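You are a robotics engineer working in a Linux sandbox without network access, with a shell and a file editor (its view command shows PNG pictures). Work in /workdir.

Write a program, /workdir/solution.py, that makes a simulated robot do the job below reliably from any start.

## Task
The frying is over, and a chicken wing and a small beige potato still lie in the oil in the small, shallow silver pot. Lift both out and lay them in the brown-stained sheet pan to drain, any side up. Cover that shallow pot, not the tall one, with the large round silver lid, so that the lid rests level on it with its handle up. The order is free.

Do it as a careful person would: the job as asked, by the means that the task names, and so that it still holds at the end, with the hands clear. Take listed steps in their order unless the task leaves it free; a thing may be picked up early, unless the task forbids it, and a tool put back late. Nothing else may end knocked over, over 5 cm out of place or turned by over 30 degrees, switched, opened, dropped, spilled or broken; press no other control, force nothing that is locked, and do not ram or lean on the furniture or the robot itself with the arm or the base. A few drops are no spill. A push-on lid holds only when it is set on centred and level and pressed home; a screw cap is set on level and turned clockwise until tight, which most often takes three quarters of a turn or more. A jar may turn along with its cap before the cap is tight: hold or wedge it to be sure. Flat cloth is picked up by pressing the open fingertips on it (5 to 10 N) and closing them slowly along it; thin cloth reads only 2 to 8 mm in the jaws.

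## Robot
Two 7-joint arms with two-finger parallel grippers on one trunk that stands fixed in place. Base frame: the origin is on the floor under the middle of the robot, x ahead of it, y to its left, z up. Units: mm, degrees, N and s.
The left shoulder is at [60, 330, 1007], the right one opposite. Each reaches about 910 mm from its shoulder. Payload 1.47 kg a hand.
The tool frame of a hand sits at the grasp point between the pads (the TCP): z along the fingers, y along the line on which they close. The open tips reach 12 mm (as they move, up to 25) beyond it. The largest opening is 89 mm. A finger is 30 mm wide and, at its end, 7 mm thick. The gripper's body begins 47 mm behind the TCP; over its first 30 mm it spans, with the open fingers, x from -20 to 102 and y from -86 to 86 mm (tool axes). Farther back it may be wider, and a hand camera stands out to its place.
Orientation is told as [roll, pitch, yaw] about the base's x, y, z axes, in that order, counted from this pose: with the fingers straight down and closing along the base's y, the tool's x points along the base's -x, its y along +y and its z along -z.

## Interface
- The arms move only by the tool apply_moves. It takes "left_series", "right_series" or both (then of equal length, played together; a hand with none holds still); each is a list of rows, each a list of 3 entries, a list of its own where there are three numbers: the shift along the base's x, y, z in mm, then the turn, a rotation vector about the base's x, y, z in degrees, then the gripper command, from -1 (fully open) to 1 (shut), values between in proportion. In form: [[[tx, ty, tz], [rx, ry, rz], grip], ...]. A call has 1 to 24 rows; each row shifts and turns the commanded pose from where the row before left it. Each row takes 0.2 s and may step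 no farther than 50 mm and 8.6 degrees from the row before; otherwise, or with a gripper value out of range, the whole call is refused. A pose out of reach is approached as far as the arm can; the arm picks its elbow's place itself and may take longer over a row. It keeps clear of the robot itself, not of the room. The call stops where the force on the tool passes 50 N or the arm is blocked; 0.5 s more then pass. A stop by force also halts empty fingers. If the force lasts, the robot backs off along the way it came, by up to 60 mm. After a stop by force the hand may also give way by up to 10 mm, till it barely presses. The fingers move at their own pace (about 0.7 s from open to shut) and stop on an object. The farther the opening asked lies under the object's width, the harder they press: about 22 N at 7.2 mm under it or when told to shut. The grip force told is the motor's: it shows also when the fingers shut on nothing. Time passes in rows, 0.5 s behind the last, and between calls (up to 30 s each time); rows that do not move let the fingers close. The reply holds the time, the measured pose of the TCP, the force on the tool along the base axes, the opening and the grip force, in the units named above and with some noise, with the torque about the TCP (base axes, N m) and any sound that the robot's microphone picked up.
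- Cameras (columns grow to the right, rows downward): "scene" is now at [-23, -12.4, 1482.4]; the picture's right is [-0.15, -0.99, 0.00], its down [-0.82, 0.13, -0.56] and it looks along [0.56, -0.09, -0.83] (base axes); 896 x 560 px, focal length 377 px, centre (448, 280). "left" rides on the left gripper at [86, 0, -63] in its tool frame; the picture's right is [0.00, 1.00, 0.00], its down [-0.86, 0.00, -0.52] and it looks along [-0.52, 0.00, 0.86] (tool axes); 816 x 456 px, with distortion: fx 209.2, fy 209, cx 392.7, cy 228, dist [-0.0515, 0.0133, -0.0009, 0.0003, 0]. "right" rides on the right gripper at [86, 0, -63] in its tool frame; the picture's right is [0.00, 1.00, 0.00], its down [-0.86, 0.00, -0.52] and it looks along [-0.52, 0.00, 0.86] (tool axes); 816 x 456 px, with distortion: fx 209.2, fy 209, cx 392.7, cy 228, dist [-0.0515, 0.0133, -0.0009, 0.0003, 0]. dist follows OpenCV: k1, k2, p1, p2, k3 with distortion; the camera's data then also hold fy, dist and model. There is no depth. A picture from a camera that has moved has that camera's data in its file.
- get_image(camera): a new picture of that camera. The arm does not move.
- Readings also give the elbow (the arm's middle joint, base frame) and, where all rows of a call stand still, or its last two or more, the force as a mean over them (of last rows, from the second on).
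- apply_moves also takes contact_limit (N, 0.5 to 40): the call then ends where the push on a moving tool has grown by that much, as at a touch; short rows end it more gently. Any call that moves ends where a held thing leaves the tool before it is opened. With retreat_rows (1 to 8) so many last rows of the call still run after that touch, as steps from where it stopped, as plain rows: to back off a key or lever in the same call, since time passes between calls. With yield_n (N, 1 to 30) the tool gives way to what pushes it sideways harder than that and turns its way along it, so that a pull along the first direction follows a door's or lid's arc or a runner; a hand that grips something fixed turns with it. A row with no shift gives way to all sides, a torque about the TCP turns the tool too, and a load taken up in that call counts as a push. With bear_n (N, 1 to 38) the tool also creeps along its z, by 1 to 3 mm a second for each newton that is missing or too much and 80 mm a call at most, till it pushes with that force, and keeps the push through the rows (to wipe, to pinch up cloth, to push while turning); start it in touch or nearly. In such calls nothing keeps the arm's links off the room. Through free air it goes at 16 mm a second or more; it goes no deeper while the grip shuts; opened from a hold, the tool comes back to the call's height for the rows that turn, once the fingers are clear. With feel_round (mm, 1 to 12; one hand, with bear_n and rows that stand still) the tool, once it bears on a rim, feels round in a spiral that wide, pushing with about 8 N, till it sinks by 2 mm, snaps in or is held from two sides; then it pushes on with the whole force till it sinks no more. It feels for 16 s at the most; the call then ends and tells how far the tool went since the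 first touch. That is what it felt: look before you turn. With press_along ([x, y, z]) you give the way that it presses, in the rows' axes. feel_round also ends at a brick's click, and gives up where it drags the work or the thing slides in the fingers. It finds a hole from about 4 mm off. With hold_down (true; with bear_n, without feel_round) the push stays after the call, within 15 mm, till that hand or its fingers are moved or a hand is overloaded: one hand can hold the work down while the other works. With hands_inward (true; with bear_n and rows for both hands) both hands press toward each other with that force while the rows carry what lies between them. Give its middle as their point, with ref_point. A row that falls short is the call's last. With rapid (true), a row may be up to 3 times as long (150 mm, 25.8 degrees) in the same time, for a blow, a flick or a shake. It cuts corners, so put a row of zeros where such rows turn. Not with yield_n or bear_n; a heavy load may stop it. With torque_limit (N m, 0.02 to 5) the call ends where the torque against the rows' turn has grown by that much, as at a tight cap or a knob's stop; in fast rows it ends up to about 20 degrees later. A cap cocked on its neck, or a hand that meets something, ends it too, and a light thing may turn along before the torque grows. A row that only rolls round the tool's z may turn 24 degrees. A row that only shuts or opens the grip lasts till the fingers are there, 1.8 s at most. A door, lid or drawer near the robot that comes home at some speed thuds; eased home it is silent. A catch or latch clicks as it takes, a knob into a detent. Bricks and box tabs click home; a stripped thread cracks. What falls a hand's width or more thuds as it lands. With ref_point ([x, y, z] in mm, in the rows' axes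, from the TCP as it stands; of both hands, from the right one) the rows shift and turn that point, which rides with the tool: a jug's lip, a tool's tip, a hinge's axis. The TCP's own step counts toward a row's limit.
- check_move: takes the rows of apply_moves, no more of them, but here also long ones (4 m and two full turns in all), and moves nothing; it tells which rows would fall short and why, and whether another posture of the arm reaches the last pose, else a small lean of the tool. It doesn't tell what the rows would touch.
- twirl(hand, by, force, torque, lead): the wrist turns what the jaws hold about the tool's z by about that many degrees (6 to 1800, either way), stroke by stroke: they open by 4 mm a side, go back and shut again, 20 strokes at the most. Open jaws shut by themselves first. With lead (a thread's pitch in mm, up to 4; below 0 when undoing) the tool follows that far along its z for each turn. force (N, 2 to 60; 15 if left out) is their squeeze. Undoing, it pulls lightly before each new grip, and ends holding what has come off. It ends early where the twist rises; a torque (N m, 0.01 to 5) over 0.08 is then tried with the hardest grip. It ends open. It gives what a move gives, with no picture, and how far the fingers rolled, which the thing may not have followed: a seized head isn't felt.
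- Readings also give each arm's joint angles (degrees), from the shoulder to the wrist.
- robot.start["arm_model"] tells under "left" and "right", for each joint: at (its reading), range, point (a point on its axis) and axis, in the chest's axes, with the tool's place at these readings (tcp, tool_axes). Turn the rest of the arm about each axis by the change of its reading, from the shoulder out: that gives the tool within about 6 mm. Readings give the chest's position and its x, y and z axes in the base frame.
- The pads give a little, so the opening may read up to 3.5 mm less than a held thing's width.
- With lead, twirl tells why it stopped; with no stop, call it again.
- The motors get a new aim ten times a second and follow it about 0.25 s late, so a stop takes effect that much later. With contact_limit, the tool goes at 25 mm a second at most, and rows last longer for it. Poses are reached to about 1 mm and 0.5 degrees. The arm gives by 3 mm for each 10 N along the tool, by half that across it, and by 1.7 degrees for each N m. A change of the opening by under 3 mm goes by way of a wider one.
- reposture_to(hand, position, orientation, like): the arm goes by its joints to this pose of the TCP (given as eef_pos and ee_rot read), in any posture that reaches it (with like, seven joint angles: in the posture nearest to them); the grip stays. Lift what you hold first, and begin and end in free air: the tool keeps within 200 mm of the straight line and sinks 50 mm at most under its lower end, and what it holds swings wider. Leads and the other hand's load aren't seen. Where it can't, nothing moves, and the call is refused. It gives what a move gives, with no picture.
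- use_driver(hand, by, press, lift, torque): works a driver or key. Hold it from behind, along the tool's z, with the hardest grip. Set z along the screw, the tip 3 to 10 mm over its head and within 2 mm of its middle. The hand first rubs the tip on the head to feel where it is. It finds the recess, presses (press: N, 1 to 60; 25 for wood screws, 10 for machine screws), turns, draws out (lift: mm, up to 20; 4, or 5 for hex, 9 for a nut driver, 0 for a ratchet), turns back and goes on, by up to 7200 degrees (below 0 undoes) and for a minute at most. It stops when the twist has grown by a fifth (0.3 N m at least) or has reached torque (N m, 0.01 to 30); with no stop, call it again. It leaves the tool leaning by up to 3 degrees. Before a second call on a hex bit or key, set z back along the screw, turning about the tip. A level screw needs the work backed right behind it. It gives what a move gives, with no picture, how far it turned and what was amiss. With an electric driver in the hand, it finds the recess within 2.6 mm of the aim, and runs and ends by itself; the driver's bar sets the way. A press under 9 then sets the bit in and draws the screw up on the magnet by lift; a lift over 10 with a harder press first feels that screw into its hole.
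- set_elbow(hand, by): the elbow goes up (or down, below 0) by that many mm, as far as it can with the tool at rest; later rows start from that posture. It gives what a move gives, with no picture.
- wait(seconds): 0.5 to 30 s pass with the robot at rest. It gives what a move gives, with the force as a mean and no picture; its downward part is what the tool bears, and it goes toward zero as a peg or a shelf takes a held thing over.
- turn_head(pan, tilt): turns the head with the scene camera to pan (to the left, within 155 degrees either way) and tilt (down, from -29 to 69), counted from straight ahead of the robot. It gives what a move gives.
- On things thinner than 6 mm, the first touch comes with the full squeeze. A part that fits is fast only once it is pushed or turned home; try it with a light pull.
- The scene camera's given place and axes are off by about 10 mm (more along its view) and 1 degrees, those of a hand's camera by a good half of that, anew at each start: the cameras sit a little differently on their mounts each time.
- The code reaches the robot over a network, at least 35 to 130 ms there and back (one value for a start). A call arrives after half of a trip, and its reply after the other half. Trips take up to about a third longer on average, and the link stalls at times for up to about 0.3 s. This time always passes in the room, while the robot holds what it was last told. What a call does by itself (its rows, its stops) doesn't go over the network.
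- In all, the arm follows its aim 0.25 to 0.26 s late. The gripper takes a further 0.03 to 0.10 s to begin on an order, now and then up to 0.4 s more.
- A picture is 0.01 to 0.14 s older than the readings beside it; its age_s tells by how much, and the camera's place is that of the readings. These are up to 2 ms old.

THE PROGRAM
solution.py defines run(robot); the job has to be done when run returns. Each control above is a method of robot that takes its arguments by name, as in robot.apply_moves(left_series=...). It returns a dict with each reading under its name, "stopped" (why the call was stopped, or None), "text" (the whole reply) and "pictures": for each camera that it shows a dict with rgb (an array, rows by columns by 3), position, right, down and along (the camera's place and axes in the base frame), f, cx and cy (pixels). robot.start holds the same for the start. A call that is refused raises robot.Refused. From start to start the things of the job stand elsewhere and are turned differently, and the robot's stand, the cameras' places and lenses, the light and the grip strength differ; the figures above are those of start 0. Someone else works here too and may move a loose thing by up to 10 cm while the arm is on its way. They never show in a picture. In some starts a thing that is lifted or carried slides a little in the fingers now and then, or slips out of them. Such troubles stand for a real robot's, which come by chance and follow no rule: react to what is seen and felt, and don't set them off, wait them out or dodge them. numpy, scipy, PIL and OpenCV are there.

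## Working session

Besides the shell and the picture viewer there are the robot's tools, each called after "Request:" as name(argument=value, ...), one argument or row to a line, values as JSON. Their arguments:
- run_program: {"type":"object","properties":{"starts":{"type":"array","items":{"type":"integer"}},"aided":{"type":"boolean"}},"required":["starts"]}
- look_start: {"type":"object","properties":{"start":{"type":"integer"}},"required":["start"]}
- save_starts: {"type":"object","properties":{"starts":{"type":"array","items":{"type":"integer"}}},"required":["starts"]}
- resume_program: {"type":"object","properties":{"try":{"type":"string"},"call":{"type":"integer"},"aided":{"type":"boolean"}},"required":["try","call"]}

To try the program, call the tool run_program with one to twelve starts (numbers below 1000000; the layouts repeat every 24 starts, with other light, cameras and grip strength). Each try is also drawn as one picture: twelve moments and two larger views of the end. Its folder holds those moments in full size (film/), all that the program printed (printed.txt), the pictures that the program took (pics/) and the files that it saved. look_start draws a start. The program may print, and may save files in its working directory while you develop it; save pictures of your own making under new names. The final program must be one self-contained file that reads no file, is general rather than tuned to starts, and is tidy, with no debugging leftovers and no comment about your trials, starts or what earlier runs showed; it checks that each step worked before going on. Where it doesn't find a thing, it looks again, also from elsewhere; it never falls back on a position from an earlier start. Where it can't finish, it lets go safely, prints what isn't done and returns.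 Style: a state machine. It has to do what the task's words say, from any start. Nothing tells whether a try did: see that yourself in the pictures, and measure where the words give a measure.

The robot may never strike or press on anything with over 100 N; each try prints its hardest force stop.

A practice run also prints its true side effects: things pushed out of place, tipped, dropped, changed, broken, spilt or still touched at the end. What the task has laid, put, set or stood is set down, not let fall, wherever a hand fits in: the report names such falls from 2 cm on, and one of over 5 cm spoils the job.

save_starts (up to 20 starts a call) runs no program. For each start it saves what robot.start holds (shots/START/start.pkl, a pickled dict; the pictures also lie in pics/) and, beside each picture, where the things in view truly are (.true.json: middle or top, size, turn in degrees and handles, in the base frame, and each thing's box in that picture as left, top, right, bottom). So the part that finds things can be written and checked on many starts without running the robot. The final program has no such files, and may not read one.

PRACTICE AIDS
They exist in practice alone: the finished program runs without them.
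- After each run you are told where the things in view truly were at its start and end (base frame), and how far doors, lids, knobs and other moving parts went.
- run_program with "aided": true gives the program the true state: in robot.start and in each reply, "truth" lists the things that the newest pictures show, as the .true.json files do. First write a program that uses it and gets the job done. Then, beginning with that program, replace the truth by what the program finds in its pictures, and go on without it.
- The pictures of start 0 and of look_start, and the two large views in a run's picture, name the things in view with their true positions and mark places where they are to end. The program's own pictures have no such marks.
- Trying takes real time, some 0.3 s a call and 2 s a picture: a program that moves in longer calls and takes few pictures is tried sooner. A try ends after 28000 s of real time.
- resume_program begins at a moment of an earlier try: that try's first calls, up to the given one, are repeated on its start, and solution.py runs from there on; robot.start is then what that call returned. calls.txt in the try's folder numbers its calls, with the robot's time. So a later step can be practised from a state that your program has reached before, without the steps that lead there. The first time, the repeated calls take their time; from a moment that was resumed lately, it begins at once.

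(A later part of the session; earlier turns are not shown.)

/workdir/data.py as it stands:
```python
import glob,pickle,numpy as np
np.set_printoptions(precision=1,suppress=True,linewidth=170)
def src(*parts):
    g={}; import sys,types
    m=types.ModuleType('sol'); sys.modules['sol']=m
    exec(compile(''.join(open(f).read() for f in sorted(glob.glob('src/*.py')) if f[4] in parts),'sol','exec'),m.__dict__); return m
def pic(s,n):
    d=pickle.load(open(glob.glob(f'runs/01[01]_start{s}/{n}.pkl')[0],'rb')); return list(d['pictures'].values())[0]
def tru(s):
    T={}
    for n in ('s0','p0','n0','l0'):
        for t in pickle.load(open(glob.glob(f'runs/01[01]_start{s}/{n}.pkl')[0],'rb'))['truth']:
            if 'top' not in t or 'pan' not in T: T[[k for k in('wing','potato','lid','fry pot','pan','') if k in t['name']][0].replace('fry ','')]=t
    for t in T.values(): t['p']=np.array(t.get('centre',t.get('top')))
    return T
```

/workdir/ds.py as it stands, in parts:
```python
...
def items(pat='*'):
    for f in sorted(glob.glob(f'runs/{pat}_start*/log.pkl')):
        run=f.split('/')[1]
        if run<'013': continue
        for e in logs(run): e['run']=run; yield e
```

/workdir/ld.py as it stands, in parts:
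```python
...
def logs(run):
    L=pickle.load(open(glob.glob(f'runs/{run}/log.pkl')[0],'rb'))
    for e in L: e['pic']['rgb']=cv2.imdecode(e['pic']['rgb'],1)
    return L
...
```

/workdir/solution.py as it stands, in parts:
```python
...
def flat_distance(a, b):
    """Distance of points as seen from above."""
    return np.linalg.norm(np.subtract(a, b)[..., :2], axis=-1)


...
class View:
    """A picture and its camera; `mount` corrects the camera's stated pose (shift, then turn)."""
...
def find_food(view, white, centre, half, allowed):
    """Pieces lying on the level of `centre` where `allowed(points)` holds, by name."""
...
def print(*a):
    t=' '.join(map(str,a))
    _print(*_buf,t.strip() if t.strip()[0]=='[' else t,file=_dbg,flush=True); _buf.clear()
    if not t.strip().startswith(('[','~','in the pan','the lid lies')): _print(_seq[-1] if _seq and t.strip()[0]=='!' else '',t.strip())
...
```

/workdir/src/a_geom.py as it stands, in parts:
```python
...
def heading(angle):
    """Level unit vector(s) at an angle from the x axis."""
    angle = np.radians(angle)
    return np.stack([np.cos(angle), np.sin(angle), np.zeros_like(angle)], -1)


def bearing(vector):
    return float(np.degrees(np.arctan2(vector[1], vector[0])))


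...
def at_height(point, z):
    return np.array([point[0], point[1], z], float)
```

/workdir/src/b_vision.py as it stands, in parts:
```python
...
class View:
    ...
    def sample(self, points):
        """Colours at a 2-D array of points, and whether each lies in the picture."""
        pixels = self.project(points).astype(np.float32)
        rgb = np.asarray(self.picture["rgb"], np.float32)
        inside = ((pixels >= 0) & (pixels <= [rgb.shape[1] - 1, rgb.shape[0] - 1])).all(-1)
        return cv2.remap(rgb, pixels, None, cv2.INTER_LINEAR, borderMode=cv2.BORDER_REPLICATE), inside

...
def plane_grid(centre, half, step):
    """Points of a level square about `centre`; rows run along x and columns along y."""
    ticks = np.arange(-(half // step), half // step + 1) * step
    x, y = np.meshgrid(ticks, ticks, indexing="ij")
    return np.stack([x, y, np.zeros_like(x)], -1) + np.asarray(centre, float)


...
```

Request:
run_program(
  starts=[0,1,2,4],
  aided=true,
)

```text
start 0: the program ran to its end; ended at 343 s after 230 calls; force stops 0; side effects: drumette was dropped, not set down; chicken wing was let fall 13 cm into its place; picture: runs/023_start0/film.png
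truly, at the start (base frame, mm): chicken wing middle [773.0, -508.0, 772.0], turned -135.0 degrees; stained sheet pan top [718.0, 0.0, 755.0], turned -135.0 degrees; new potato middle [838.0, -575.0, 771.0], turned -135.0 degrees; pot lid middle [316.0, -210.0, 775.0], turned -64.0 degrees; shallow fry pot middle [806.0, -537.0, 802.0], turned -45.0 degrees
truly, at the end (base frame, mm): chicken wing middle [825.0, -160.0, 771.0], turned 38.0 degrees; stained sheet pan top [718.0, 0.0, 755.0], turned -135.0 degrees; new potato middle [712.0, -58.0, 776.0], turned -145.0 degrees; pot lid middle [805.0, -536.0, 875.0], turned 165.0 degrees; shallow fry pot middle [806.0, -537.0, 802.0], turned -45.0 degrees
truly, parts that move: yellow lighter trigger slides from 0 (shut) to 9 (open) mm: -0 at the start, -0 to -0 on the way, -0 at the end
layout 0 [('lay_piece', 'potato', 1, 0.33), ('lay_piece', 'wing', 1, 0.6), ('lid_off', [25, 25, 0])]
lay_piece !  heard: thud 31
 lay_piece: (injected slip)
 lay_piece: (injected slip)
 pick_piece: the fingers missed the potato
 check_lid: the lid lies off the pot's middle
 done
 C i P L REC c i sh i P L REC c i SEEK P c i SEEK P REC i SEEK P L c i r s PL CV cl PL CV cl c

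start 1: the program ran to its end; ended at 364 s after 234 calls; force stops 0; side effects: pot lid on the floor; pot lid was dropped, not set down; potato was dropped, not set down; drumette was dropped, not set down; new potato was let fall 12 cm into its place; picture: runs/023_start1/film.png
truly, at the start (base frame, mm): stained sheet pan top [754.0, 106.0, 755.0], turned -135.0 degrees; new potato middle [873.0, -469.0, 771.0], turned -135.0 degrees; pot lid middle [375.0, -155.0, 775.0], turned -37.0 degrees; shallow fry pot middle [842.0, -431.0, 802.0], turned -45.0 degrees
truly, at the end (base frame, mm): chicken wing middle [770.0, 43.0, 767.0], turned -147.0 degrees; stained sheet pan top [754.0, 106.0, 755.0], turned -135.0 degrees; new potato middle [894.0, -23.0, 767.0], turned -146.0 degrees; pot lid middle [451.0, -535.0, 23.0], turned -12.0 degrees; shallow fry pot middle [842.0, -431.0, 802.0], turned -45.0 degrees
truly, parts that move: yellow lighter trigger slides from 0 (shut) to 9 (open) mm: -0 at the start, -0 to -0 on the way, -0 at the end
layout 1 [('lay_piece', 'potato', 1, 1.0), ('lay_piece', 'wing', 1, 0.85), ('cover_pot', 'lid', 3, 0.4)]
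lay_piece !  heard: thud 31
 lay_piece: (injected slip)
 lay_piece: (injected slip)
cover_pot !  heard: thud 124
cover_pot !  heard: thud 125
 cover_pot: (injected slip)
 check_lid: the lid is not on the pot
 pick_lid: the lid is not in sight
 check_lid: the lid is not on the pot
 pick_lid: the lid is not in sight
 check_lid: the lid is not on the pot
 pick_lid: the lid is not in sight
 check_lid: the lid is not on the pot
 pick_lid: the lid is not in sight
 check_lid: the lid is not on the pot
 pick_lid: the lid is not in sight
 not done: the pot is not covered
 C i P L REC c i sh i P L REC c P c P L c i r s PL CV REC cl PL REC cl PL REC cl PL REC cl PL REC cl PL

start 2: the program ran to its end; ended at 725 s after 444 calls; force stops 0; side effects: pot lid on the floor; picture: runs/023_start2/film.png
truly, at the start (base frame, mm): stained sheet pan top [683.0, -35.0, 755.0], turned -135.0 degrees; new potato middle [803.0, -610.0, 771.0], turned -135.0 degrees; pot lid middle [342.0, -243.0, 775.0], turned -52.0 degrees; shallow fry pot middle [771.0, -573.0, 802.0], turned -45.0 degrees
truly, at the end (base frame, mm): chicken wing middle [683.0, -106.0, 771.0], turned -158.0 degrees; stained sheet pan top [683.0, -35.0, 755.0], turned -135.0 degrees; new potato middle [598.0, -41.0, 771.0], turned -128.0 degrees; pot lid middle [47.0, -901.0, -11.0], turned -57.0 degrees; shallow fry pot middle [763.0, -567.0, 802.0], turned -42.0 degrees
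truly, parts that move: yellow lighter trigger slides from 0 (shut) to 9 (open) mm: -0 at the start, -0 to -0 on the way, -0 at the end; thermometer spring clip turns from -8 (shut) to 30 (open) degrees: -5.7 at the start, -5.7 to -5.7 on the way, -5.7 at the end
layout 2 [('pick_piece', 'potato', 2, (80, 170)), ('lid_moved', [60, 70, 0]), ('pan_moved', [-70, 60, 0]), ('cover_pot', 'lid', 3, 0.6)]
 pick_piece: (injected slip)
cover_pot !  heard: thud, thud 263
 cover_pot: (injected slip)
 check_lid: the lid is not on the pot
 pick_lid: the lid is not in sight
 check_lid: the lid is not on the pot
 pick_lid: the lid is not in sight
 check_lid: the lid is not on the pot
 pick_lid: the lid cannot be measured
 check_lid: the lid is not on the pot
 pick_lid: the lid cannot be measured
 check_lid: the lid is not on the pot
 pick_lid: the lid cannot be measured
 check_lid: the lid is not on the pot
 pick_lid: the lid is not in sight
 check_lid: the lid is not on the pot
 pick_lid: the lid is not in sight
 check_lid: the lid is not on the pot
 pick_lid: the lid is not in sight
 not done: the pot is not covered
 C i P REC c i sh i P L c i DRAW i sh i sh i sh i sh i sh i sh i sh i sh i sh i sh i P L c i r i r s PL PL CV REC cl PL REC cl PL REC cl PL REC cl PL REC cl PL REC cl PL REC cl PL REC cl PL

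start 4: the program ran to its end; ended at 497 s after 304 calls; force stops 0; side effects: drumette was dropped, not set down; chicken wing was let fall 13 cm into its place; new potato was let fall 4 cm into its place; picture: runs/023_start4/film.png
truly, at the start (base frame, mm): stained sheet pan top [408.0, 758.0, 755.0], turned -90.0 degrees; new potato middle [899.0, 436.0, 771.0], turned -90.0 degrees; pot lid middle [442.0, 305.0, 775.0], turned -56.0 degrees; shallow fry pot middle [850.0, 440.0, 802.0], turned 0.0 degrees; stained sheet pan middle [408.0, 758.0, 765.0], turned -89.0 degrees
truly, at the end (base frame, mm): chicken wing middle [461.0, 741.0, 771.0], turned 60.0 degrees; stained sheet pan top [408.0, 758.0, 755.0], turned -90.0 degrees; new potato middle [925.0, 382.0, 773.0], turned -60.0 degrees; pot lid middle [442.0, 305.0, 775.0], turned -56.0 degrees; shallow fry pot middle [840.0, 393.0, 802.0], turned 2.0 degrees
truly, parts that move: yellow lighter trigger slides from 0 (shut) to 9 (open) mm: -0 at the start, -0 to -0 on the way, -0 at the end
layout 4 [('pick_piece', 'potato', 2, (80, 20)), ('pick_piece', 'wing', 2, (70, -100)), ('cover_pot', 'lid', 2, 1.0)]
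 pick_piece: (injected slip)
 pick_piece: (injected slip)
lay_piece ! stop 122 stopped in row 23 (left hand): the held thing left the tool; the commanded pose is now the measured one
lay_piece !  heard: thud 122
 lay_piece: the move was stopped: stopped in row 23 (left hand): the held thing left the tool; the commanded pose is now the measured one
pick_piece ! stop 161 stopped in row 1 (left hand): the held thing left the tool; the commanded pose is now the measured one
 pick_piece: the fingers missed the potato
pick_piece ! stop 189 stopped in row 5 (left hand): the held thing left the tool; the commanded pose is now the measured one
 pick_piece: the move was stopped: stopped in row 5 (left hand): the held thing left the tool; the commanded pose is now the measured one
pick_piece ! stop 211 stopped in row 5 (left hand): the held thing left the tool; the commanded pose is now the measured one
 pick_piece: the move was stopped: stopped in row 5 (left hand): the held thing left the tool; the commanded pose is now the measured one
pick_piece ! stop 234 stopped in row 4 (left hand): the held thing left the tool; the commanded pose is now the measured one
 pick_piece: the move was stopped: stopped in row 4 (left hand): the held thing left the tool; the commanded pose is now the measured one
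pick_piece ! stop 256 stopped in row 5 (left hand): the held thing left the tool; the commanded pose is now the measured one
 pick_piece: the move was stopped: stopped in row 5 (left hand): the held thing left the tool; the commanded pose is now the measured one
pick_piece ! stop 278 stopped in row 5 (left hand): the held thing left the tool; the commanded pose is now the measured one
 pick_piece: the move was stopped: stopped in row 5 (left hand): the held thing left the tool; the commanded pose is now the measured one
pick_piece ! stop 300 stopped in row 5 (left hand): the held thing left the tool; the commanded pose is now the measured one
 pick_piece: the move was stopped: stopped in row 5 (left hand): the held thing left the tool; the commanded pose is now the measured one
 not done: the potato is not in the pan; the pot is not covered
 C i P REC c i sh i sh i sh i P REC c i P L REC c P L c i P REC i DRAW i P REC c i P REC c i P REC c i P REC c i P REC c i P
```

```bash
cd /workdir; cut -c1-230 runs/023_start4/dbg.txt | sed -n 1,70p; cat ld.py
```

```text
survey [5 t=10]
calibrate [15 t=27] potErr [-0.2 -0.1  0.1] mount [ -2.7  -0.1 -11.6   0.1   0.6   0.2]
inspect_pot [28 t=50] potErr [-0.2 -0.2  0.1] potato cl 20 w 49 polar [835.   7. 784.  -9. -35. -14.]
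pick_piece pick_piece: (injected slip)
recover [45 t=73]
check_pan [52 t=84]
inspect_pot [54 t=88] potErr [-0.1  0.1  0.1]
shift_piece    ~ wing [806. 437. 772.] -> [849. 418. 775.] yaw -101.0 tilt 15 call 60
   ~ wing [849. 418. 775.] -> [852. 413. 771.] yaw -102.0 tilt 23 call 61
[61 t=103]
inspect_pot [64 t=106] potErr [-0.1 -0.4  0.1]
shift_piece    ~ wing [853. 413. 771.] -> [864. 418. 771.] yaw -106.0 tilt 23 call 70
[71 t=119]
inspect_pot [74 t=122] potErr [-0.1 -0.5  0.1]
shift_piece    ~ wing [864. 418. 771.] -> [859. 425. 771.] yaw -105.0 tilt 23 call 80
[81 t=134]
inspect_pot [84 t=138] potErr [-0.2 -0.1  0.1] wing cl 15 w 38 polar [804.   8. 791.   6. -23.  70.]
pick_piece pick_piece: (injected slip)
recover [101 t=161]
check_pan [108 t=172]
inspect_pot [110 t=177] potErr [-0.6 -0.3  0.1] wing cl 11 w 39 polar [ 782.    3.  790.   -0.  -20. -119.]
pick_piece [121 t=196] width 31.7 q [ -14.   58.   25.   46.  -24.   59. -111.]
lay_piece    ! stop 122 stopped in row 23 (left hand): the held thing left the tool; the commanded pose is now the measured one
   !  heard: thud 122
lay_piece: the move was stopped: stopped in row 23 (left hand): the held thing left the tool; the commanded pose is now the measured one
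recover [124 t=204]
check_pan [127 t=207] wing cl 96 w 36 polar [587.  49. 780.   0.  -0. -21.]
pick_piece [138 t=227] width 32.0 q [-39.  24. -11.  92.   5.  64. -24.]
lay_piece [146 t=240]
check_pan [150 t=244]
inspect_pot [152 t=248] potErr [-0.5  0.4  0.1] potato cl 12 w 47 polar [856.   6. 791.  13. -46.  -7.]
pick_piece    ~ potato [932. 430. 771.] -> [955. 429. 773.] yaw -32.0 tilt 11 call 161
   ~ pot [847. 418. 802.] -> [864. 418. 802.] yaw 0.0 tilt 0 call 161
   ! stop 161 stopped in row 1 (left hand): the held thing left the tool; the commanded pose is now the measured one
pick_piece: the fingers missed the potato
recover [164 t=267]
inspect_pot [167 t=270] potErr [0.1 0.1 0.1]
draw_pot    ~ potato [955. 427. 773.] -> [915. 406. 773.] yaw -34.0 tilt 12 call 174
   ~ pot [864. 418. 802.] -> [824. 393. 802.] yaw 1.0 tilt 0 call 174
[176 t=288]
inspect_pot [179 t=293] potErr [-0.  -0.2  0.1] potato cl 5 w 47 polar [839.   5. 789.  11. -39.   0.]
pick_piece    ! stop 189 stopped in row 5 (left hand): the held thing left the tool; the commanded pose is now the measured one
pick_piece: the move was stopped: stopped in row 5 (left hand): the held thing left the tool; the commanded pose is now the measured one
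recover [192 t=314]
check_pan [199 t=324]
inspect_pot [201 t=329] potErr [-0.2 -0.4  0.1] potato cl 7 w 47 polar [842.   5. 789.  10. -39.   0.]
pick_piece    ! stop 211 stopped in row 5 (left hand): the held thing left the tool; the commanded pose is now the measured one
pick_piece: the move was stopped: stopped in row 5 (left hand): the held thing left the tool; the commanded pose is now the measured one
recover [214 t=349]
check_pan [221 t=360]
inspect_pot [223 t=365] potErr [-0.7 -0.   0.1] potato cl 7 w 50 polar [842.   5. 786.   0. -40.   7.]
pick_piece    ! stop 234 stopped in row 4 (left hand): the held thing left the tool; the commanded pose is now the measured one
pick_piece: the move was stopped: stopped in row 4 (left hand): the held thing left the tool; the commanded pose is now the measured one
recover [237 t=386]
check_pan [244 t=397]
inspect_pot [246 t=402] potErr [-0.5 -0.2  0.1] potato cl 6 w 49 polar [842.   5. 786.   0. -44.   7.]
pick_piece    ~ potato [920. 405. 773.] -> [925. 400. 772.] yaw -45.0 tilt 12 call 255
   ! stop 256 stopped in row 5 (left hand): the held thing left the tool; the commanded pose is now the measured one
pick_piece: the move was stopped: stopped in row 5 (left hand): the held thing left the tool; the commanded pose is now the measured one
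recover    ~ potato [920. 394. 773.] -> [925. 390. 771.] yaw -70.0 tilt 15 call 258
[259 t=422]
check_pan [266 t=433]
inspect_pot [268 t=438] potErr [-0.4  0.2  0.1] potato cl 5 w 48 polar [845.   4. 786.   0. -44.  -7.]
pick_piece    ~ potato [925. 390. 771.] -> [929. 387. 772.] yaw -61.0 tilt 26 call 277
   ! stop 278 stopped in row 5 (left hand): the held thing left the tool; the commanded pose is now the measured one
pick_piece: the move was stopped: stopped in row 5 (left hand): the held thing left the tool; the commanded pose is now the measured one
recover [281 t=459]
check_pan [288 t=469]
inspect_pot [290 t=474] potErr [0.3 0.3 0.1] potato cl 5 w 47 polar [847.   4. 786.   0. -44.  -7.]
pick_piece    ~ potato [928. 388. 771.] -> [932. 384. 771.] yaw -56.0 tilt 23 call 299
import pickle,cv2,glob,numpy as np
def logs(run):
    L=pickle.load(open(glob.glob(f'runs/{run}/log.pkl')[0],'rb'))
    for e in L: e['pic']['rgb']=cv2.imdecode(e['pic']['rgb'],1)
    return L
if __name__=='__main__':
    import sys; from mont import mont
    L=logs(sys.argv[1])
    if len(sys.argv)==2: print([(e['call'],e['fn'][0]) for e in L])
    else:
        ims=[]
        for e in L:
            if str(e['call']) in sys.argv[2:]: im=e['pic']['rgb'].copy(); cv2.putText(im,f"{e['call']} {e['fn'][0]}",(5,20),0,.7,(0,255,0),2); ims.append(cv2.resize(im,(612,342),interpolation=cv2.INTER_AREA))
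        mont(ims,min(3,len(ims)),'v.png')
```

View /workdir/runs/023_start4/film.png

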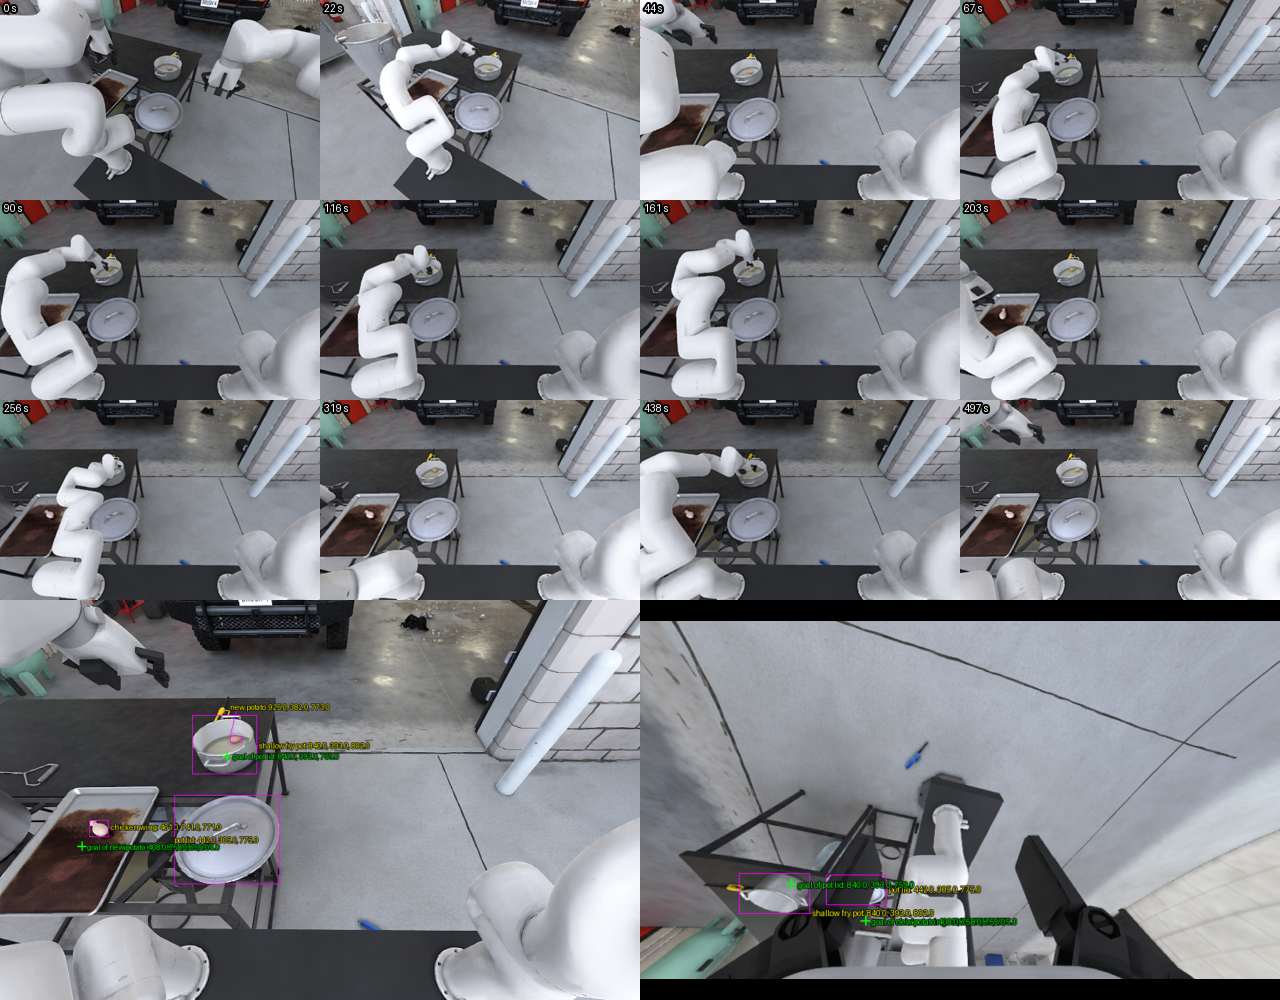

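```bash
cd /workdir && sed -n '153,163p;180,190p' runs/023_start4/calls.txt | cut -c1-260; cat mc.py; python - <<'EOF'
from ld import *
import solution as S
L=logs('023_start4')
for e in L:
    if e['fn'][0] in('look_into_pot','still_there') and e['call']>=108:
        v=S.View(e['pic'],e['mount']); pot=e['pot']
        P=S.find_food(v,e['white'],pot+S.POT_FLOOR*S.UP,115,lambda p:S.flat_distance(p,pot)<113)
        print(e['call'],e['fn'][0],{k:(p.core.round(1),e['T'][k][0]) for k,p in P.items() if k=='potato' or e['call']<120})
EOF
python ld.py 023_start4 110 114 152 156 179 183
```

```text
153 250.2 s apply_moves
154 251.9 s apply_moves
155 251.9 s get_image
156 255.5 s apply_moves
157 257.0 s apply_moves
158 258.0 s apply_moves
159 259.8 s apply_moves
160 260.8 s apply_moves
161 262.4 s apply_moves
162 263.6 s apply_moves
163 264.8 s apply_moves
180 295.4 s apply_moves
181 297.1 s apply_moves
182 297.2 s get_image
183 300.7 s apply_moves
184 302.2 s apply_moves
185 303.2 s apply_moves
186 305.2 s apply_moves
187 306.2 s apply_moves
188 307.7 s apply_moves
189 309.2 s apply_moves
190 310.4 s apply_moves
"""offline policy test on random places of the food"""
from data import *
from ld import logs
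import types,sys,collections,time
from scipy.spatial import cKDTree
m=src('a','b','c','d','e','f')
st=pickle.load(open('shots/0/start.pkl','rb'))
e=[e for e in logs('019_start257') if e['fn'][0]=='look_into_pot'][0]; p0=e['pot']
F0=m.find_food(m.View(e['pic'],e['mount']),e['white'],p0+[0,0,3.5],115,lambda g:np.linalg.norm((g-p0)[...,:2],axis=-1)<113)
POTS=[(806,-537),(842,-431),(771,-573),(850,440),(912,-290)]
def scatter(rng,pot,names):
    out={}
    for k in names:
        while True:
            f=F0[k]; R=m.rotation([0,0,rng.uniform(0,360)]); c=m.at_height(pot+[*rng.uniform(-95,95,2),0],f.core[2]); o=(f.outline-f.core)@R.T+c
            if np.linalg.norm((o-pot)[:,:2],axis=1).max()<108 and all(cKDTree(q.outline).query(o)[0].min()>2 and m.flat_distance(q.core,c)>36 for q in out.values()): break
        out[k]=m.Piece(k,c,o)
    return out
def trial(seed,verbose=False):
    rng=np.random.default_rng(seed); job=m.Job(types.SimpleNamespace(start=st)); job.pot=np.array([*POTS[seed%5],752.]); job.pan=1
    job.hand=h=job.hands['left' if job.pot[1]>0 else 'right']
    food=scatter(rng,job.pot,[('wing','potato'),('wing',),('wing','potato'),('potato',)][seed//5%4])
    job.look_into_pot=lambda *a:None; job.food_in_pot=lambda v:dict(food); job.missing=lambda:[]; seq=[]
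    desc=lambda:' '.join(f'{k}(r{m.flat_distance(f.core,job.pot):.0f} a{m.wrap(m.bearing(f.core-job.pot)-h.bearing_to(job.pot)):.0f} o{m.wrap(m.bearing(f.outline.mean(0)-f.core)-h.bearing_to(job.pot)):.0f})' for k,f in food.items())+f' D{h.distance_to(job.pot):.0f}'
    for i in range(12):
        if not food: return True,seq,''
        try: s=job.inspect_pot()
        except m.Trouble: s='stuck'
        if s=='pick_piece': food.pop(job.grasp.piece.name); seq.append('P' if job.grasp.clearance>m.ROOM else 'p')
        elif s=='shift_piece': pc,_,tr=job.shift; food[pc.name]=pc.shifted(tr); seq.append('s')
        elif s=='draw_pot':
            d=(job.pot_goal-h.distance_to(job.pot))*m.heading(h.bearing_to(job.pot)); job.pot=job.pot+d; food.update({k:f.shifted(d) for k,f in food.items()}); seq.append('D')
        else: break
    return False,seq,desc()
if __name__=='__main__':
    from multiprocessing import Pool
    t=time.time(); R=Pool(2).map(trial,range(int(sys.argv[1]),int(sys.argv[2])))
    print(sum(r[0] for r in R),'of',len(R),round(time.time()-t),collections.Counter(''.join(r[1]) for r in R if r[0]).most_common(14))
    for i,r in enumerate(R):
        if not r[0]: print(i+int(sys.argv[1]),''.join(r[1]),r[2])
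110 look_into_pot {'potato': (array([925.4, 430.4, 772.6]), array([932., 430., 771.])), 'wing': (array([846.1, 374. , 772.6]), array([843., 357., 771.]))}
113 still_there {'potato': (array([928.2, 431.2, 772.6]), array([932., 430., 771.])), 'wing': (array([845.2, 374. , 772.6]), array([843., 357., 771.]))}
130 still_there {}
152 look_into_pot {'potato': (array([925.6, 430.8, 772.6]), array([932., 430., 771.]))}
155 still_there {'potato': (array([924.6, 432. , 772.6]), array([932., 430., 771.]))}
167 look_into_pot {'potato': (array([944.7, 429.3, 772.6]), array([955., 427., 773.]))}
179 look_into_pot {'potato': (array([908.8, 407. , 772.6]), array([914., 406., 773.]))}
182 still_there {'potato': (array([904.7, 406.3, 772.6]), array([914., 406., 773.]))}
201 look_into_pot {'potato': (array([912.7, 405.3, 772.6]), array([920., 405., 772.]))}
204 still_there {'potato': (array([912.9, 407.6, 772.6]), array([920., 405., 772.]))}
223 look_into_pot {'potato': (array([910. , 410.4, 772.6]), array([916., 408., 773.]))}
226 still_there {'potato': (array([911.6, 410.9, 772.6]), array([916., 408., 773.]))}
246 look_into_pot {'potato': (array([913.8, 406.4, 772.6]), array([920., 405., 773.]))}
249 still_there {'potato': (array([913.4, 407.4, 772.6]), array([920., 405., 773.]))}
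268 look_into_pot {'potato': (array([919.3, 391.1, 772.6]), array([925., 390., 771.]))}
271 still_there {'potato': (array([917.4, 392.6, 772.6]), array([925., 390., 771.]))}
290 look_into_pot {'potato': (array([921.8, 390.1, 772.6]), array([928., 388., 771.]))}
293 still_there {'potato': (array([919.2, 392.8, 772.6]), array([928., 388., 771.]))}
```

View /workdir/v.png

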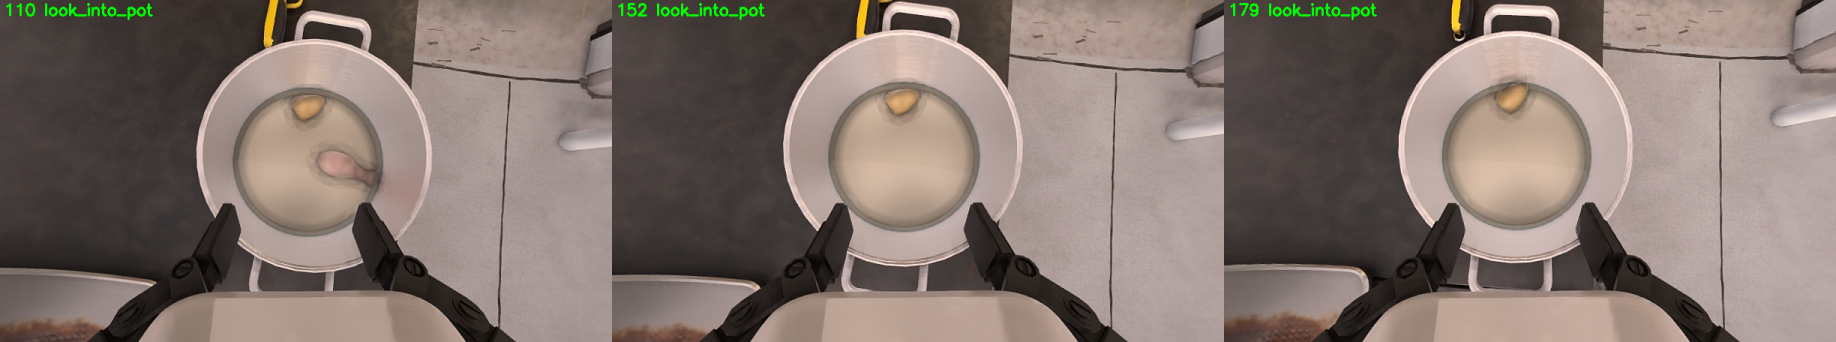

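```bash
cd /workdir && cat > t18.py <<'EOF'
from ld import *
from data import src
import sys
S=src('a','b','c','d','e','f')
import glob,os
rows=[]
for d in sorted(glob.glob('runs/*/log.pkl')):
    r=d.split('/')[1]
    if int(r[:3])<int(sys.argv[1]): continue
    for e in logs(r):
        if e['fn'][0]=='look_into_pot' and 'potato' in e['T'] and e['white'] is not None:
            v=S.View(e['pic'],e['mount']); pot=e['pot']
            t=e['T']['potato'][0]
            if S.flat_distance(t,pot)>110: continue
            P=S.find_food(v,e['white'],pot+S.POT_FLOOR*S.UP,115,lambda p:S.flat_distance(p,pot)<113).get('potato')
            if not P: continue
            b=S.bearing(pot-v.position+50*v.axes[:,2]*0-300*v.axes[:,1]); o=S.heading(b); a=S.heading(b+90)
            rows.append([(t-pot)@o,(t-pot)@a,(P.core-t)@o,(P.core-t)@a,(P.outline.mean(0)-t)@o,((P.outline-t)@o).min(),((P.outline-t)@o).max(),(t-v.position)@o])
R=np.array(rows); np.set_printoptions(precision=1,suppress=True,linewidth=200)
print(len(R))
for lo,hi in((-100,-40),(-40,0),(0,30),(30,45),(45,60),(60,75),(75,100)):
    k=(R[:,0]>=lo)&(R[:,0]<hi)
    if k.any(): print(lo,hi,k.sum(),R[k].mean(0),R[k].std(0))
EOF
python t18.py 10; python - <<'EOF'
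from ld import *
from data import src
S=src('a','b','c','d','e','f')
ims=[]
for e in logs('023_start4'):
    if e['call'] in(17,27,28,152,167,179,201,268) and e['fn'][0]=='look_into_pot':
        v=S.View(e['pic'],e['mount']); t=e['T']['potato'][0]; g=S.plane_grid(S.at_height(t,772.6),45,0.25)
        c,_=v.sample(g); c=np.ascontiguousarray(c[...,::-1].astype(np.uint8)); pot=e['pot']
        P=S.find_food(v,e['white'],pot+S.POT_FLOOR*S.UP,115,lambda p:S.flat_distance(p,pot)<113)['potato']
        for p in P.outline: cv2.circle(c,(int((p[1]-t[1]+45)*4),int((p[0]-t[0]+45)*4)),1,(0,255,0),-1)
        cv2.circle(c,(180,180),3,(0,0,255),-1); ims.append(c[::-1,::-1])
cv2.imwrite('v.png',np.hstack(ims[:5]))
EOF
```

```text
99
-100 -40 40 [-74.6  12.    1.2   3.5   0.3 -15.6  18.4 -41.6] [8.6 7.5 0.8 1.  0.4 2.3 0.8 8. ]
-40 0 1 [-10.7  -6.4  -0.2   4.   -1.2 -18.4  19.5  22.6] [0. 0. 0. 0. 0. 0. 0. 0.]
0 30 6 [ 11.3  23.8   0.3   4.3  -0.7 -20.   20.5  47.7] [12.  44.4  1.6  0.3  1.   1.7  2.2 13.6]
30 45 29 [ 38.9 -30.4   0.6   5.4  -1.1 -22.3  22.6  73.3] [3.9 4.9 1.5 0.9 1.2 0.8 1.5 4.9]
45 60 5 [ 48.3 -10.4  -2.1   5.5  -2.6 -20.1  18.9  82.8] [0.1 0.3 0.3 0.5 0.3 0.2 0.4 2.1]
75 100 17 [ 87.9  -0.9  -6.7   1.2  -4.9 -26.5  14.2 124.2] [4.4 9.6 0.9 0.7 1.1 1.5 2.  4.2]
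```

View /workdir/v.png

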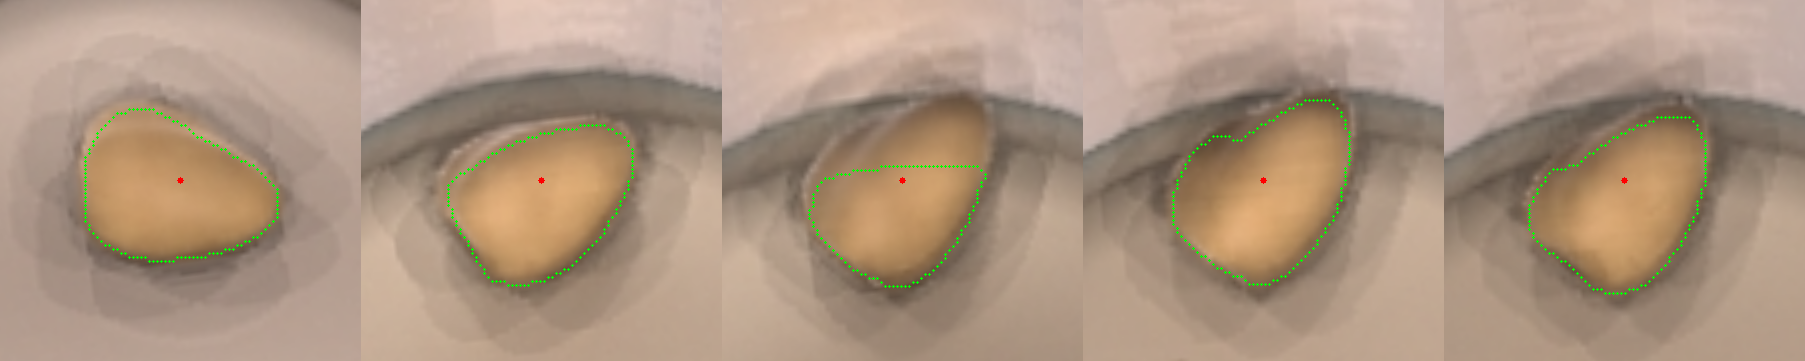

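```bash
cd /workdir && ls runs | cut -d_ -f1 | sort | uniq -c | tr '\n' ' '; echo; for d in runs/*; do n=$(cat $d/dbg.txt $d/printed.txt 2>/dev/null | grep -a "left the tool\|slipped" | grep -av "the move was stopped" | sort -u | cut -c1-60 | tr '\n' '|'); [ -n "$n" ] && echo "$d $n" | cut -c1-250; done; grep -ah "~ \(pan\|lid\|pot\) " runs/01[5-9]*/dbg.txt runs/022*/dbg.txt | grep -av "draw_pot\|return_pot\|cover_pot" | cut -c1-130 | head -20
```

```text
      1 003       1 004       1 005       1 006       1 007       1 008       1 009      12 010      12 011       1 012       3 013       6 014      12 015      10 019       4 020       4 021      12 022       4 023 
runs/021_start4 lay_piece    ! stop 122 stopped in row 6 (left hand): the he|lay_piece ! stop 122 stopped in row 6 (left hand): the held |
runs/022_start333345 pick_lid   the load has slipped out of the fingers|pick_lid the load has slipped out of the fingers|recover    ! stop 109 stopped in row 1 (right hand): the hel|recover ! stop 109 stopped in row 1 (right hand): the held t|
runs/023_start4    ! stop 161 stopped in row 1 (left hand): the held thing l|   ! stop 256 stopped in row 5 (left hand): the held thing l|   ! stop 278 stopped in row 5 (left hand): the held thing l|   ! stop 300 stopped in row 5 (left hand): the hel
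   ~ pot [ 912. -290.  802.] -> [ 839. -296.  802.] yaw -46.0 tilt 0 call 25
```

```bash
cd /workdir && cut -c1-200 runs/023_start2/dbg.txt | sed -n 4,62p;  python ld.py 023_start2
```

```text
pick_piece pick_piece: (injected slip)
recover [35 t=55]
check_pan [42 t=65]
inspect_pot [44 t=69] potErr [-0.6 -1.6 -1.7]
shift_piece    ~ wing [ 753. -553.  771.] -> [ 759. -588.  771.] yaw -119.0 tilt 24 call 50
[51 t=85]
inspect_pot [54 t=89] potErr [-0.4 -1.3 -1.7] wing cl 10 w 36 polar [746. -19. 784.   9.  -8.  84.]
pick_piece [65 t=108] width 31.8 q [-33.  57.  28.  45. -16.  69. -81.]
lay_piece [75 t=127]
check_pan [79 t=131]
inspect_pot [81 t=135] potErr [-0.4 -1.5 -1.7]
draw_pot    ~ potato [ 707. -535.  773.] -> [ 668. -530.  772.] yaw -103.0 tilt 9 call 88
   ~ pot [ 768. -572.  802.] -> [ 728. -563.  802.] yaw -43.0 tilt 0 call 88
[90 t=155]
inspect_pot [93 t=160] potErr [-0.1 -1.7 -1.7]
shift_piece [100 t=177]
inspect_pot [103 t=180] potErr [-0.1 -1.7 -1.7]
shift_piece [110 t=198]
inspect_pot [113 t=201] potErr [-0.1 -1.5 -1.7]
shift_piece [120 t=218]
inspect_pot [123 t=222] potErr [-0.2 -1.5 -1.7]
shift_piece [130 t=239]
inspect_pot [133 t=242] potErr [-0.3 -1.5 -1.7]
shift_piece [140 t=259]
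inspect_pot [143 t=263] potErr [-0.2 -1.6 -1.7]
shift_piece [150 t=280]
inspect_pot [153 t=283] potErr [ 0.  -1.5 -1.7]
shift_piece [160 t=300]
inspect_pot [163 t=304] potErr [-0.2 -1.6 -1.7]
shift_piece [170 t=321]
inspect_pot [173 t=324] potErr [-0.2 -0.7 -1.7]
shift_piece [180 t=342]
inspect_pot [183 t=345] potErr [ 0.1 -0.4 -1.7]
shift_piece    ~ potato [ 676. -538.  771.] -> [ 716. -567.  772.] yaw -111.0 tilt 13 call 189
[190 t=362]
inspect_pot [193 t=365] potErr [-0.1 -0.5 -1.7] potato cl 18 w 37 polar [697. -19. 781.   7.  -4.  63.]
pick_piece [204 t=384] width 40.0 q [-29.  48.  14.  55.  -4.  73. -62.]
lay_piece [212 t=400]
check_pan [216 t=403]
inspect_pot [218 t=408] potErr [-0.1 -0.8 -1.7]
return_pot    ~ pot [ 728. -564.  802.] -> [ 763. -567.  802.] yaw -42.0 tilt 0 call 225
[227 t=424]
inspect_pot [230 t=429] potErr [-0.1 -0.8 -1.7]
return_pot [230 t=429]
sight_pot [236 t=436]
pick_lid [243 t=444] width 45.4 q [ -6. -15.  36. 146.  -4.  45.  83.]
pick_lid [256 t=464] width 7.5 q [ -9. -26.  37. 166.   7.  32.  71.]
cover_pot    !  heard: thud, thud 263
cover_pot: (injected slip)
recover [265 t=478]
check_lid check_lid: the lid is not on the pot
[268 t=481] potErr [-0.1 -0.8 -1.7]
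pick_lid pick_lid: the lid is not in sight
recover [287 t=513]
check_lid check_lid: the lid is not on the pot
[289 t=515] potErr [-0.1 -0.8 -1.7]
pick_lid pick_lid: the lid is not in sight
recover [308 t=547]
check_lid check_lid: the lid is not on the pot
[(5, 'head_view'), (9, 'calibrate'), (11, 'calibrate'), (13, 'calibrate'), (15, 'calibrate'), (16, 'head_view'), (18, 'look_into_pot'), (21, 'still_there'), (38, 'look_from_above'), (40, 'look_from_above'), (42, 'look_from_above'), (44, 'look_into_pot'), (46, 'still_there'), (54, 'look_into_pot'), (57, 'still_there'), (67, 'lay_piece'), (69, 'lay_piece'), (79, 'look_from_above'), (81, 'look_into_pot'), (84, 'look_from_above'), (93, 'look_into_pot'), (95, 'still_there'), (103, 'look_into_pot'), (105, 'still_there'), (113, 'look_into_pot'), (115, 'still_there'), (123, 'look_into_pot'), (125, 'still_there'), (133, 'look_into_pot'), (135, 'still_there'), (143, 'look_into_pot'), (145, 'still_there'), (153, 'look_into_pot'), (155, 'still_there'), (163, 'look_into_pot'), (165, 'still_there'), (173, 'look_into_pot'), (175, 'still_there'), (183, 'look_into_pot'), (185, 'still_there'), (193, 'look_into_pot'), (196, 'still_there'), (206, 'lay_piece'), (216, 'look_from_above'), (218, 'look_into_pot'), (221, 'look_from_above'), (230, 'look_into_pot'), (235, 'head_view'), (236, 'sight_pot'), (237, 'head_view'), (239, 'locate_lid'), (243, 'pick_lid'), (247, 'locate_lid'), (251, 'pick_lid'), (259, 'head_view'), (268, 'look_from_above'), (269, 'head_view'), (271, 'head_view'), (273, 'head_view'), (275, 'head_view'), (278, 'high_views'), (281, 'high_views'), (284, 'high_views'), (289, 'look_from_above'), (290, 'head_view'), (292, 'head_view'), (294, 'head_view'), (296, 'head_view'), (299, 'high_views'), (302, 'high_views'), (305, 'high_views'),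 (310, 'look_from_above'), (311, 'head_view'), (313, 'head_view'), (315, 'locate_lid'), (316, 'head_view'), (318, 'locate_lid'), (319, 'head_view'), (321, 'locate_lid'), (322, 'head_view'), (324, 'locate_lid'), (327, 'look_from_above'), (328, 'head_view'), (330, 'locate_lid'), (331, 'head_view'), (334, 'locate_lid'), (335, 'head_view'), (337, 'locate_lid'), (338, 'head_view'), (340, 'locate_lid'), (343, 'look_from_above'), (344, 'head_view'), (346, 'locate_lid'), (347, 'head_view'), (349, 'locate_lid'), (350, 'head_view'), (352, 'locate_lid'), (353, 'head_view'), (355, 'head_view'), (357, 'locate_lid'), (360, 'look_from_above'), (361, 'head_view'), (363, 'locate_lid'), (364, 'head_view'), (366, 'head_view'), (368, 'locate_lid'), (369, 'head_view'), (371, 'head_view'), (373, 'head_view'), (375, 'head_view'), (379, 'high_views'), (382, 'high_views'), (385, 'high_views'), (390, 'look_from_above'), (391, 'head_view'), (393, 'locate_lid'), (394, 'head_view'), (396, 'locate_lid'), (397, 'head_view'), (399, 'head_view'), (401, 'head_view'), (403, 'head_view'), (407, 'high_views'), (410, 'high_views'), (413, 'high_views'), (418, 'look_from_above'), (419, 'head_view'), (421, 'head_view'), (423, 'locate_lid'), (424, 'head_view'), (426, 'head_view'), (428, 'head_view'), (430, 'head_view'), (434, 'high_views'), (437, 'high_views'), (440, 'high_views')]
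```

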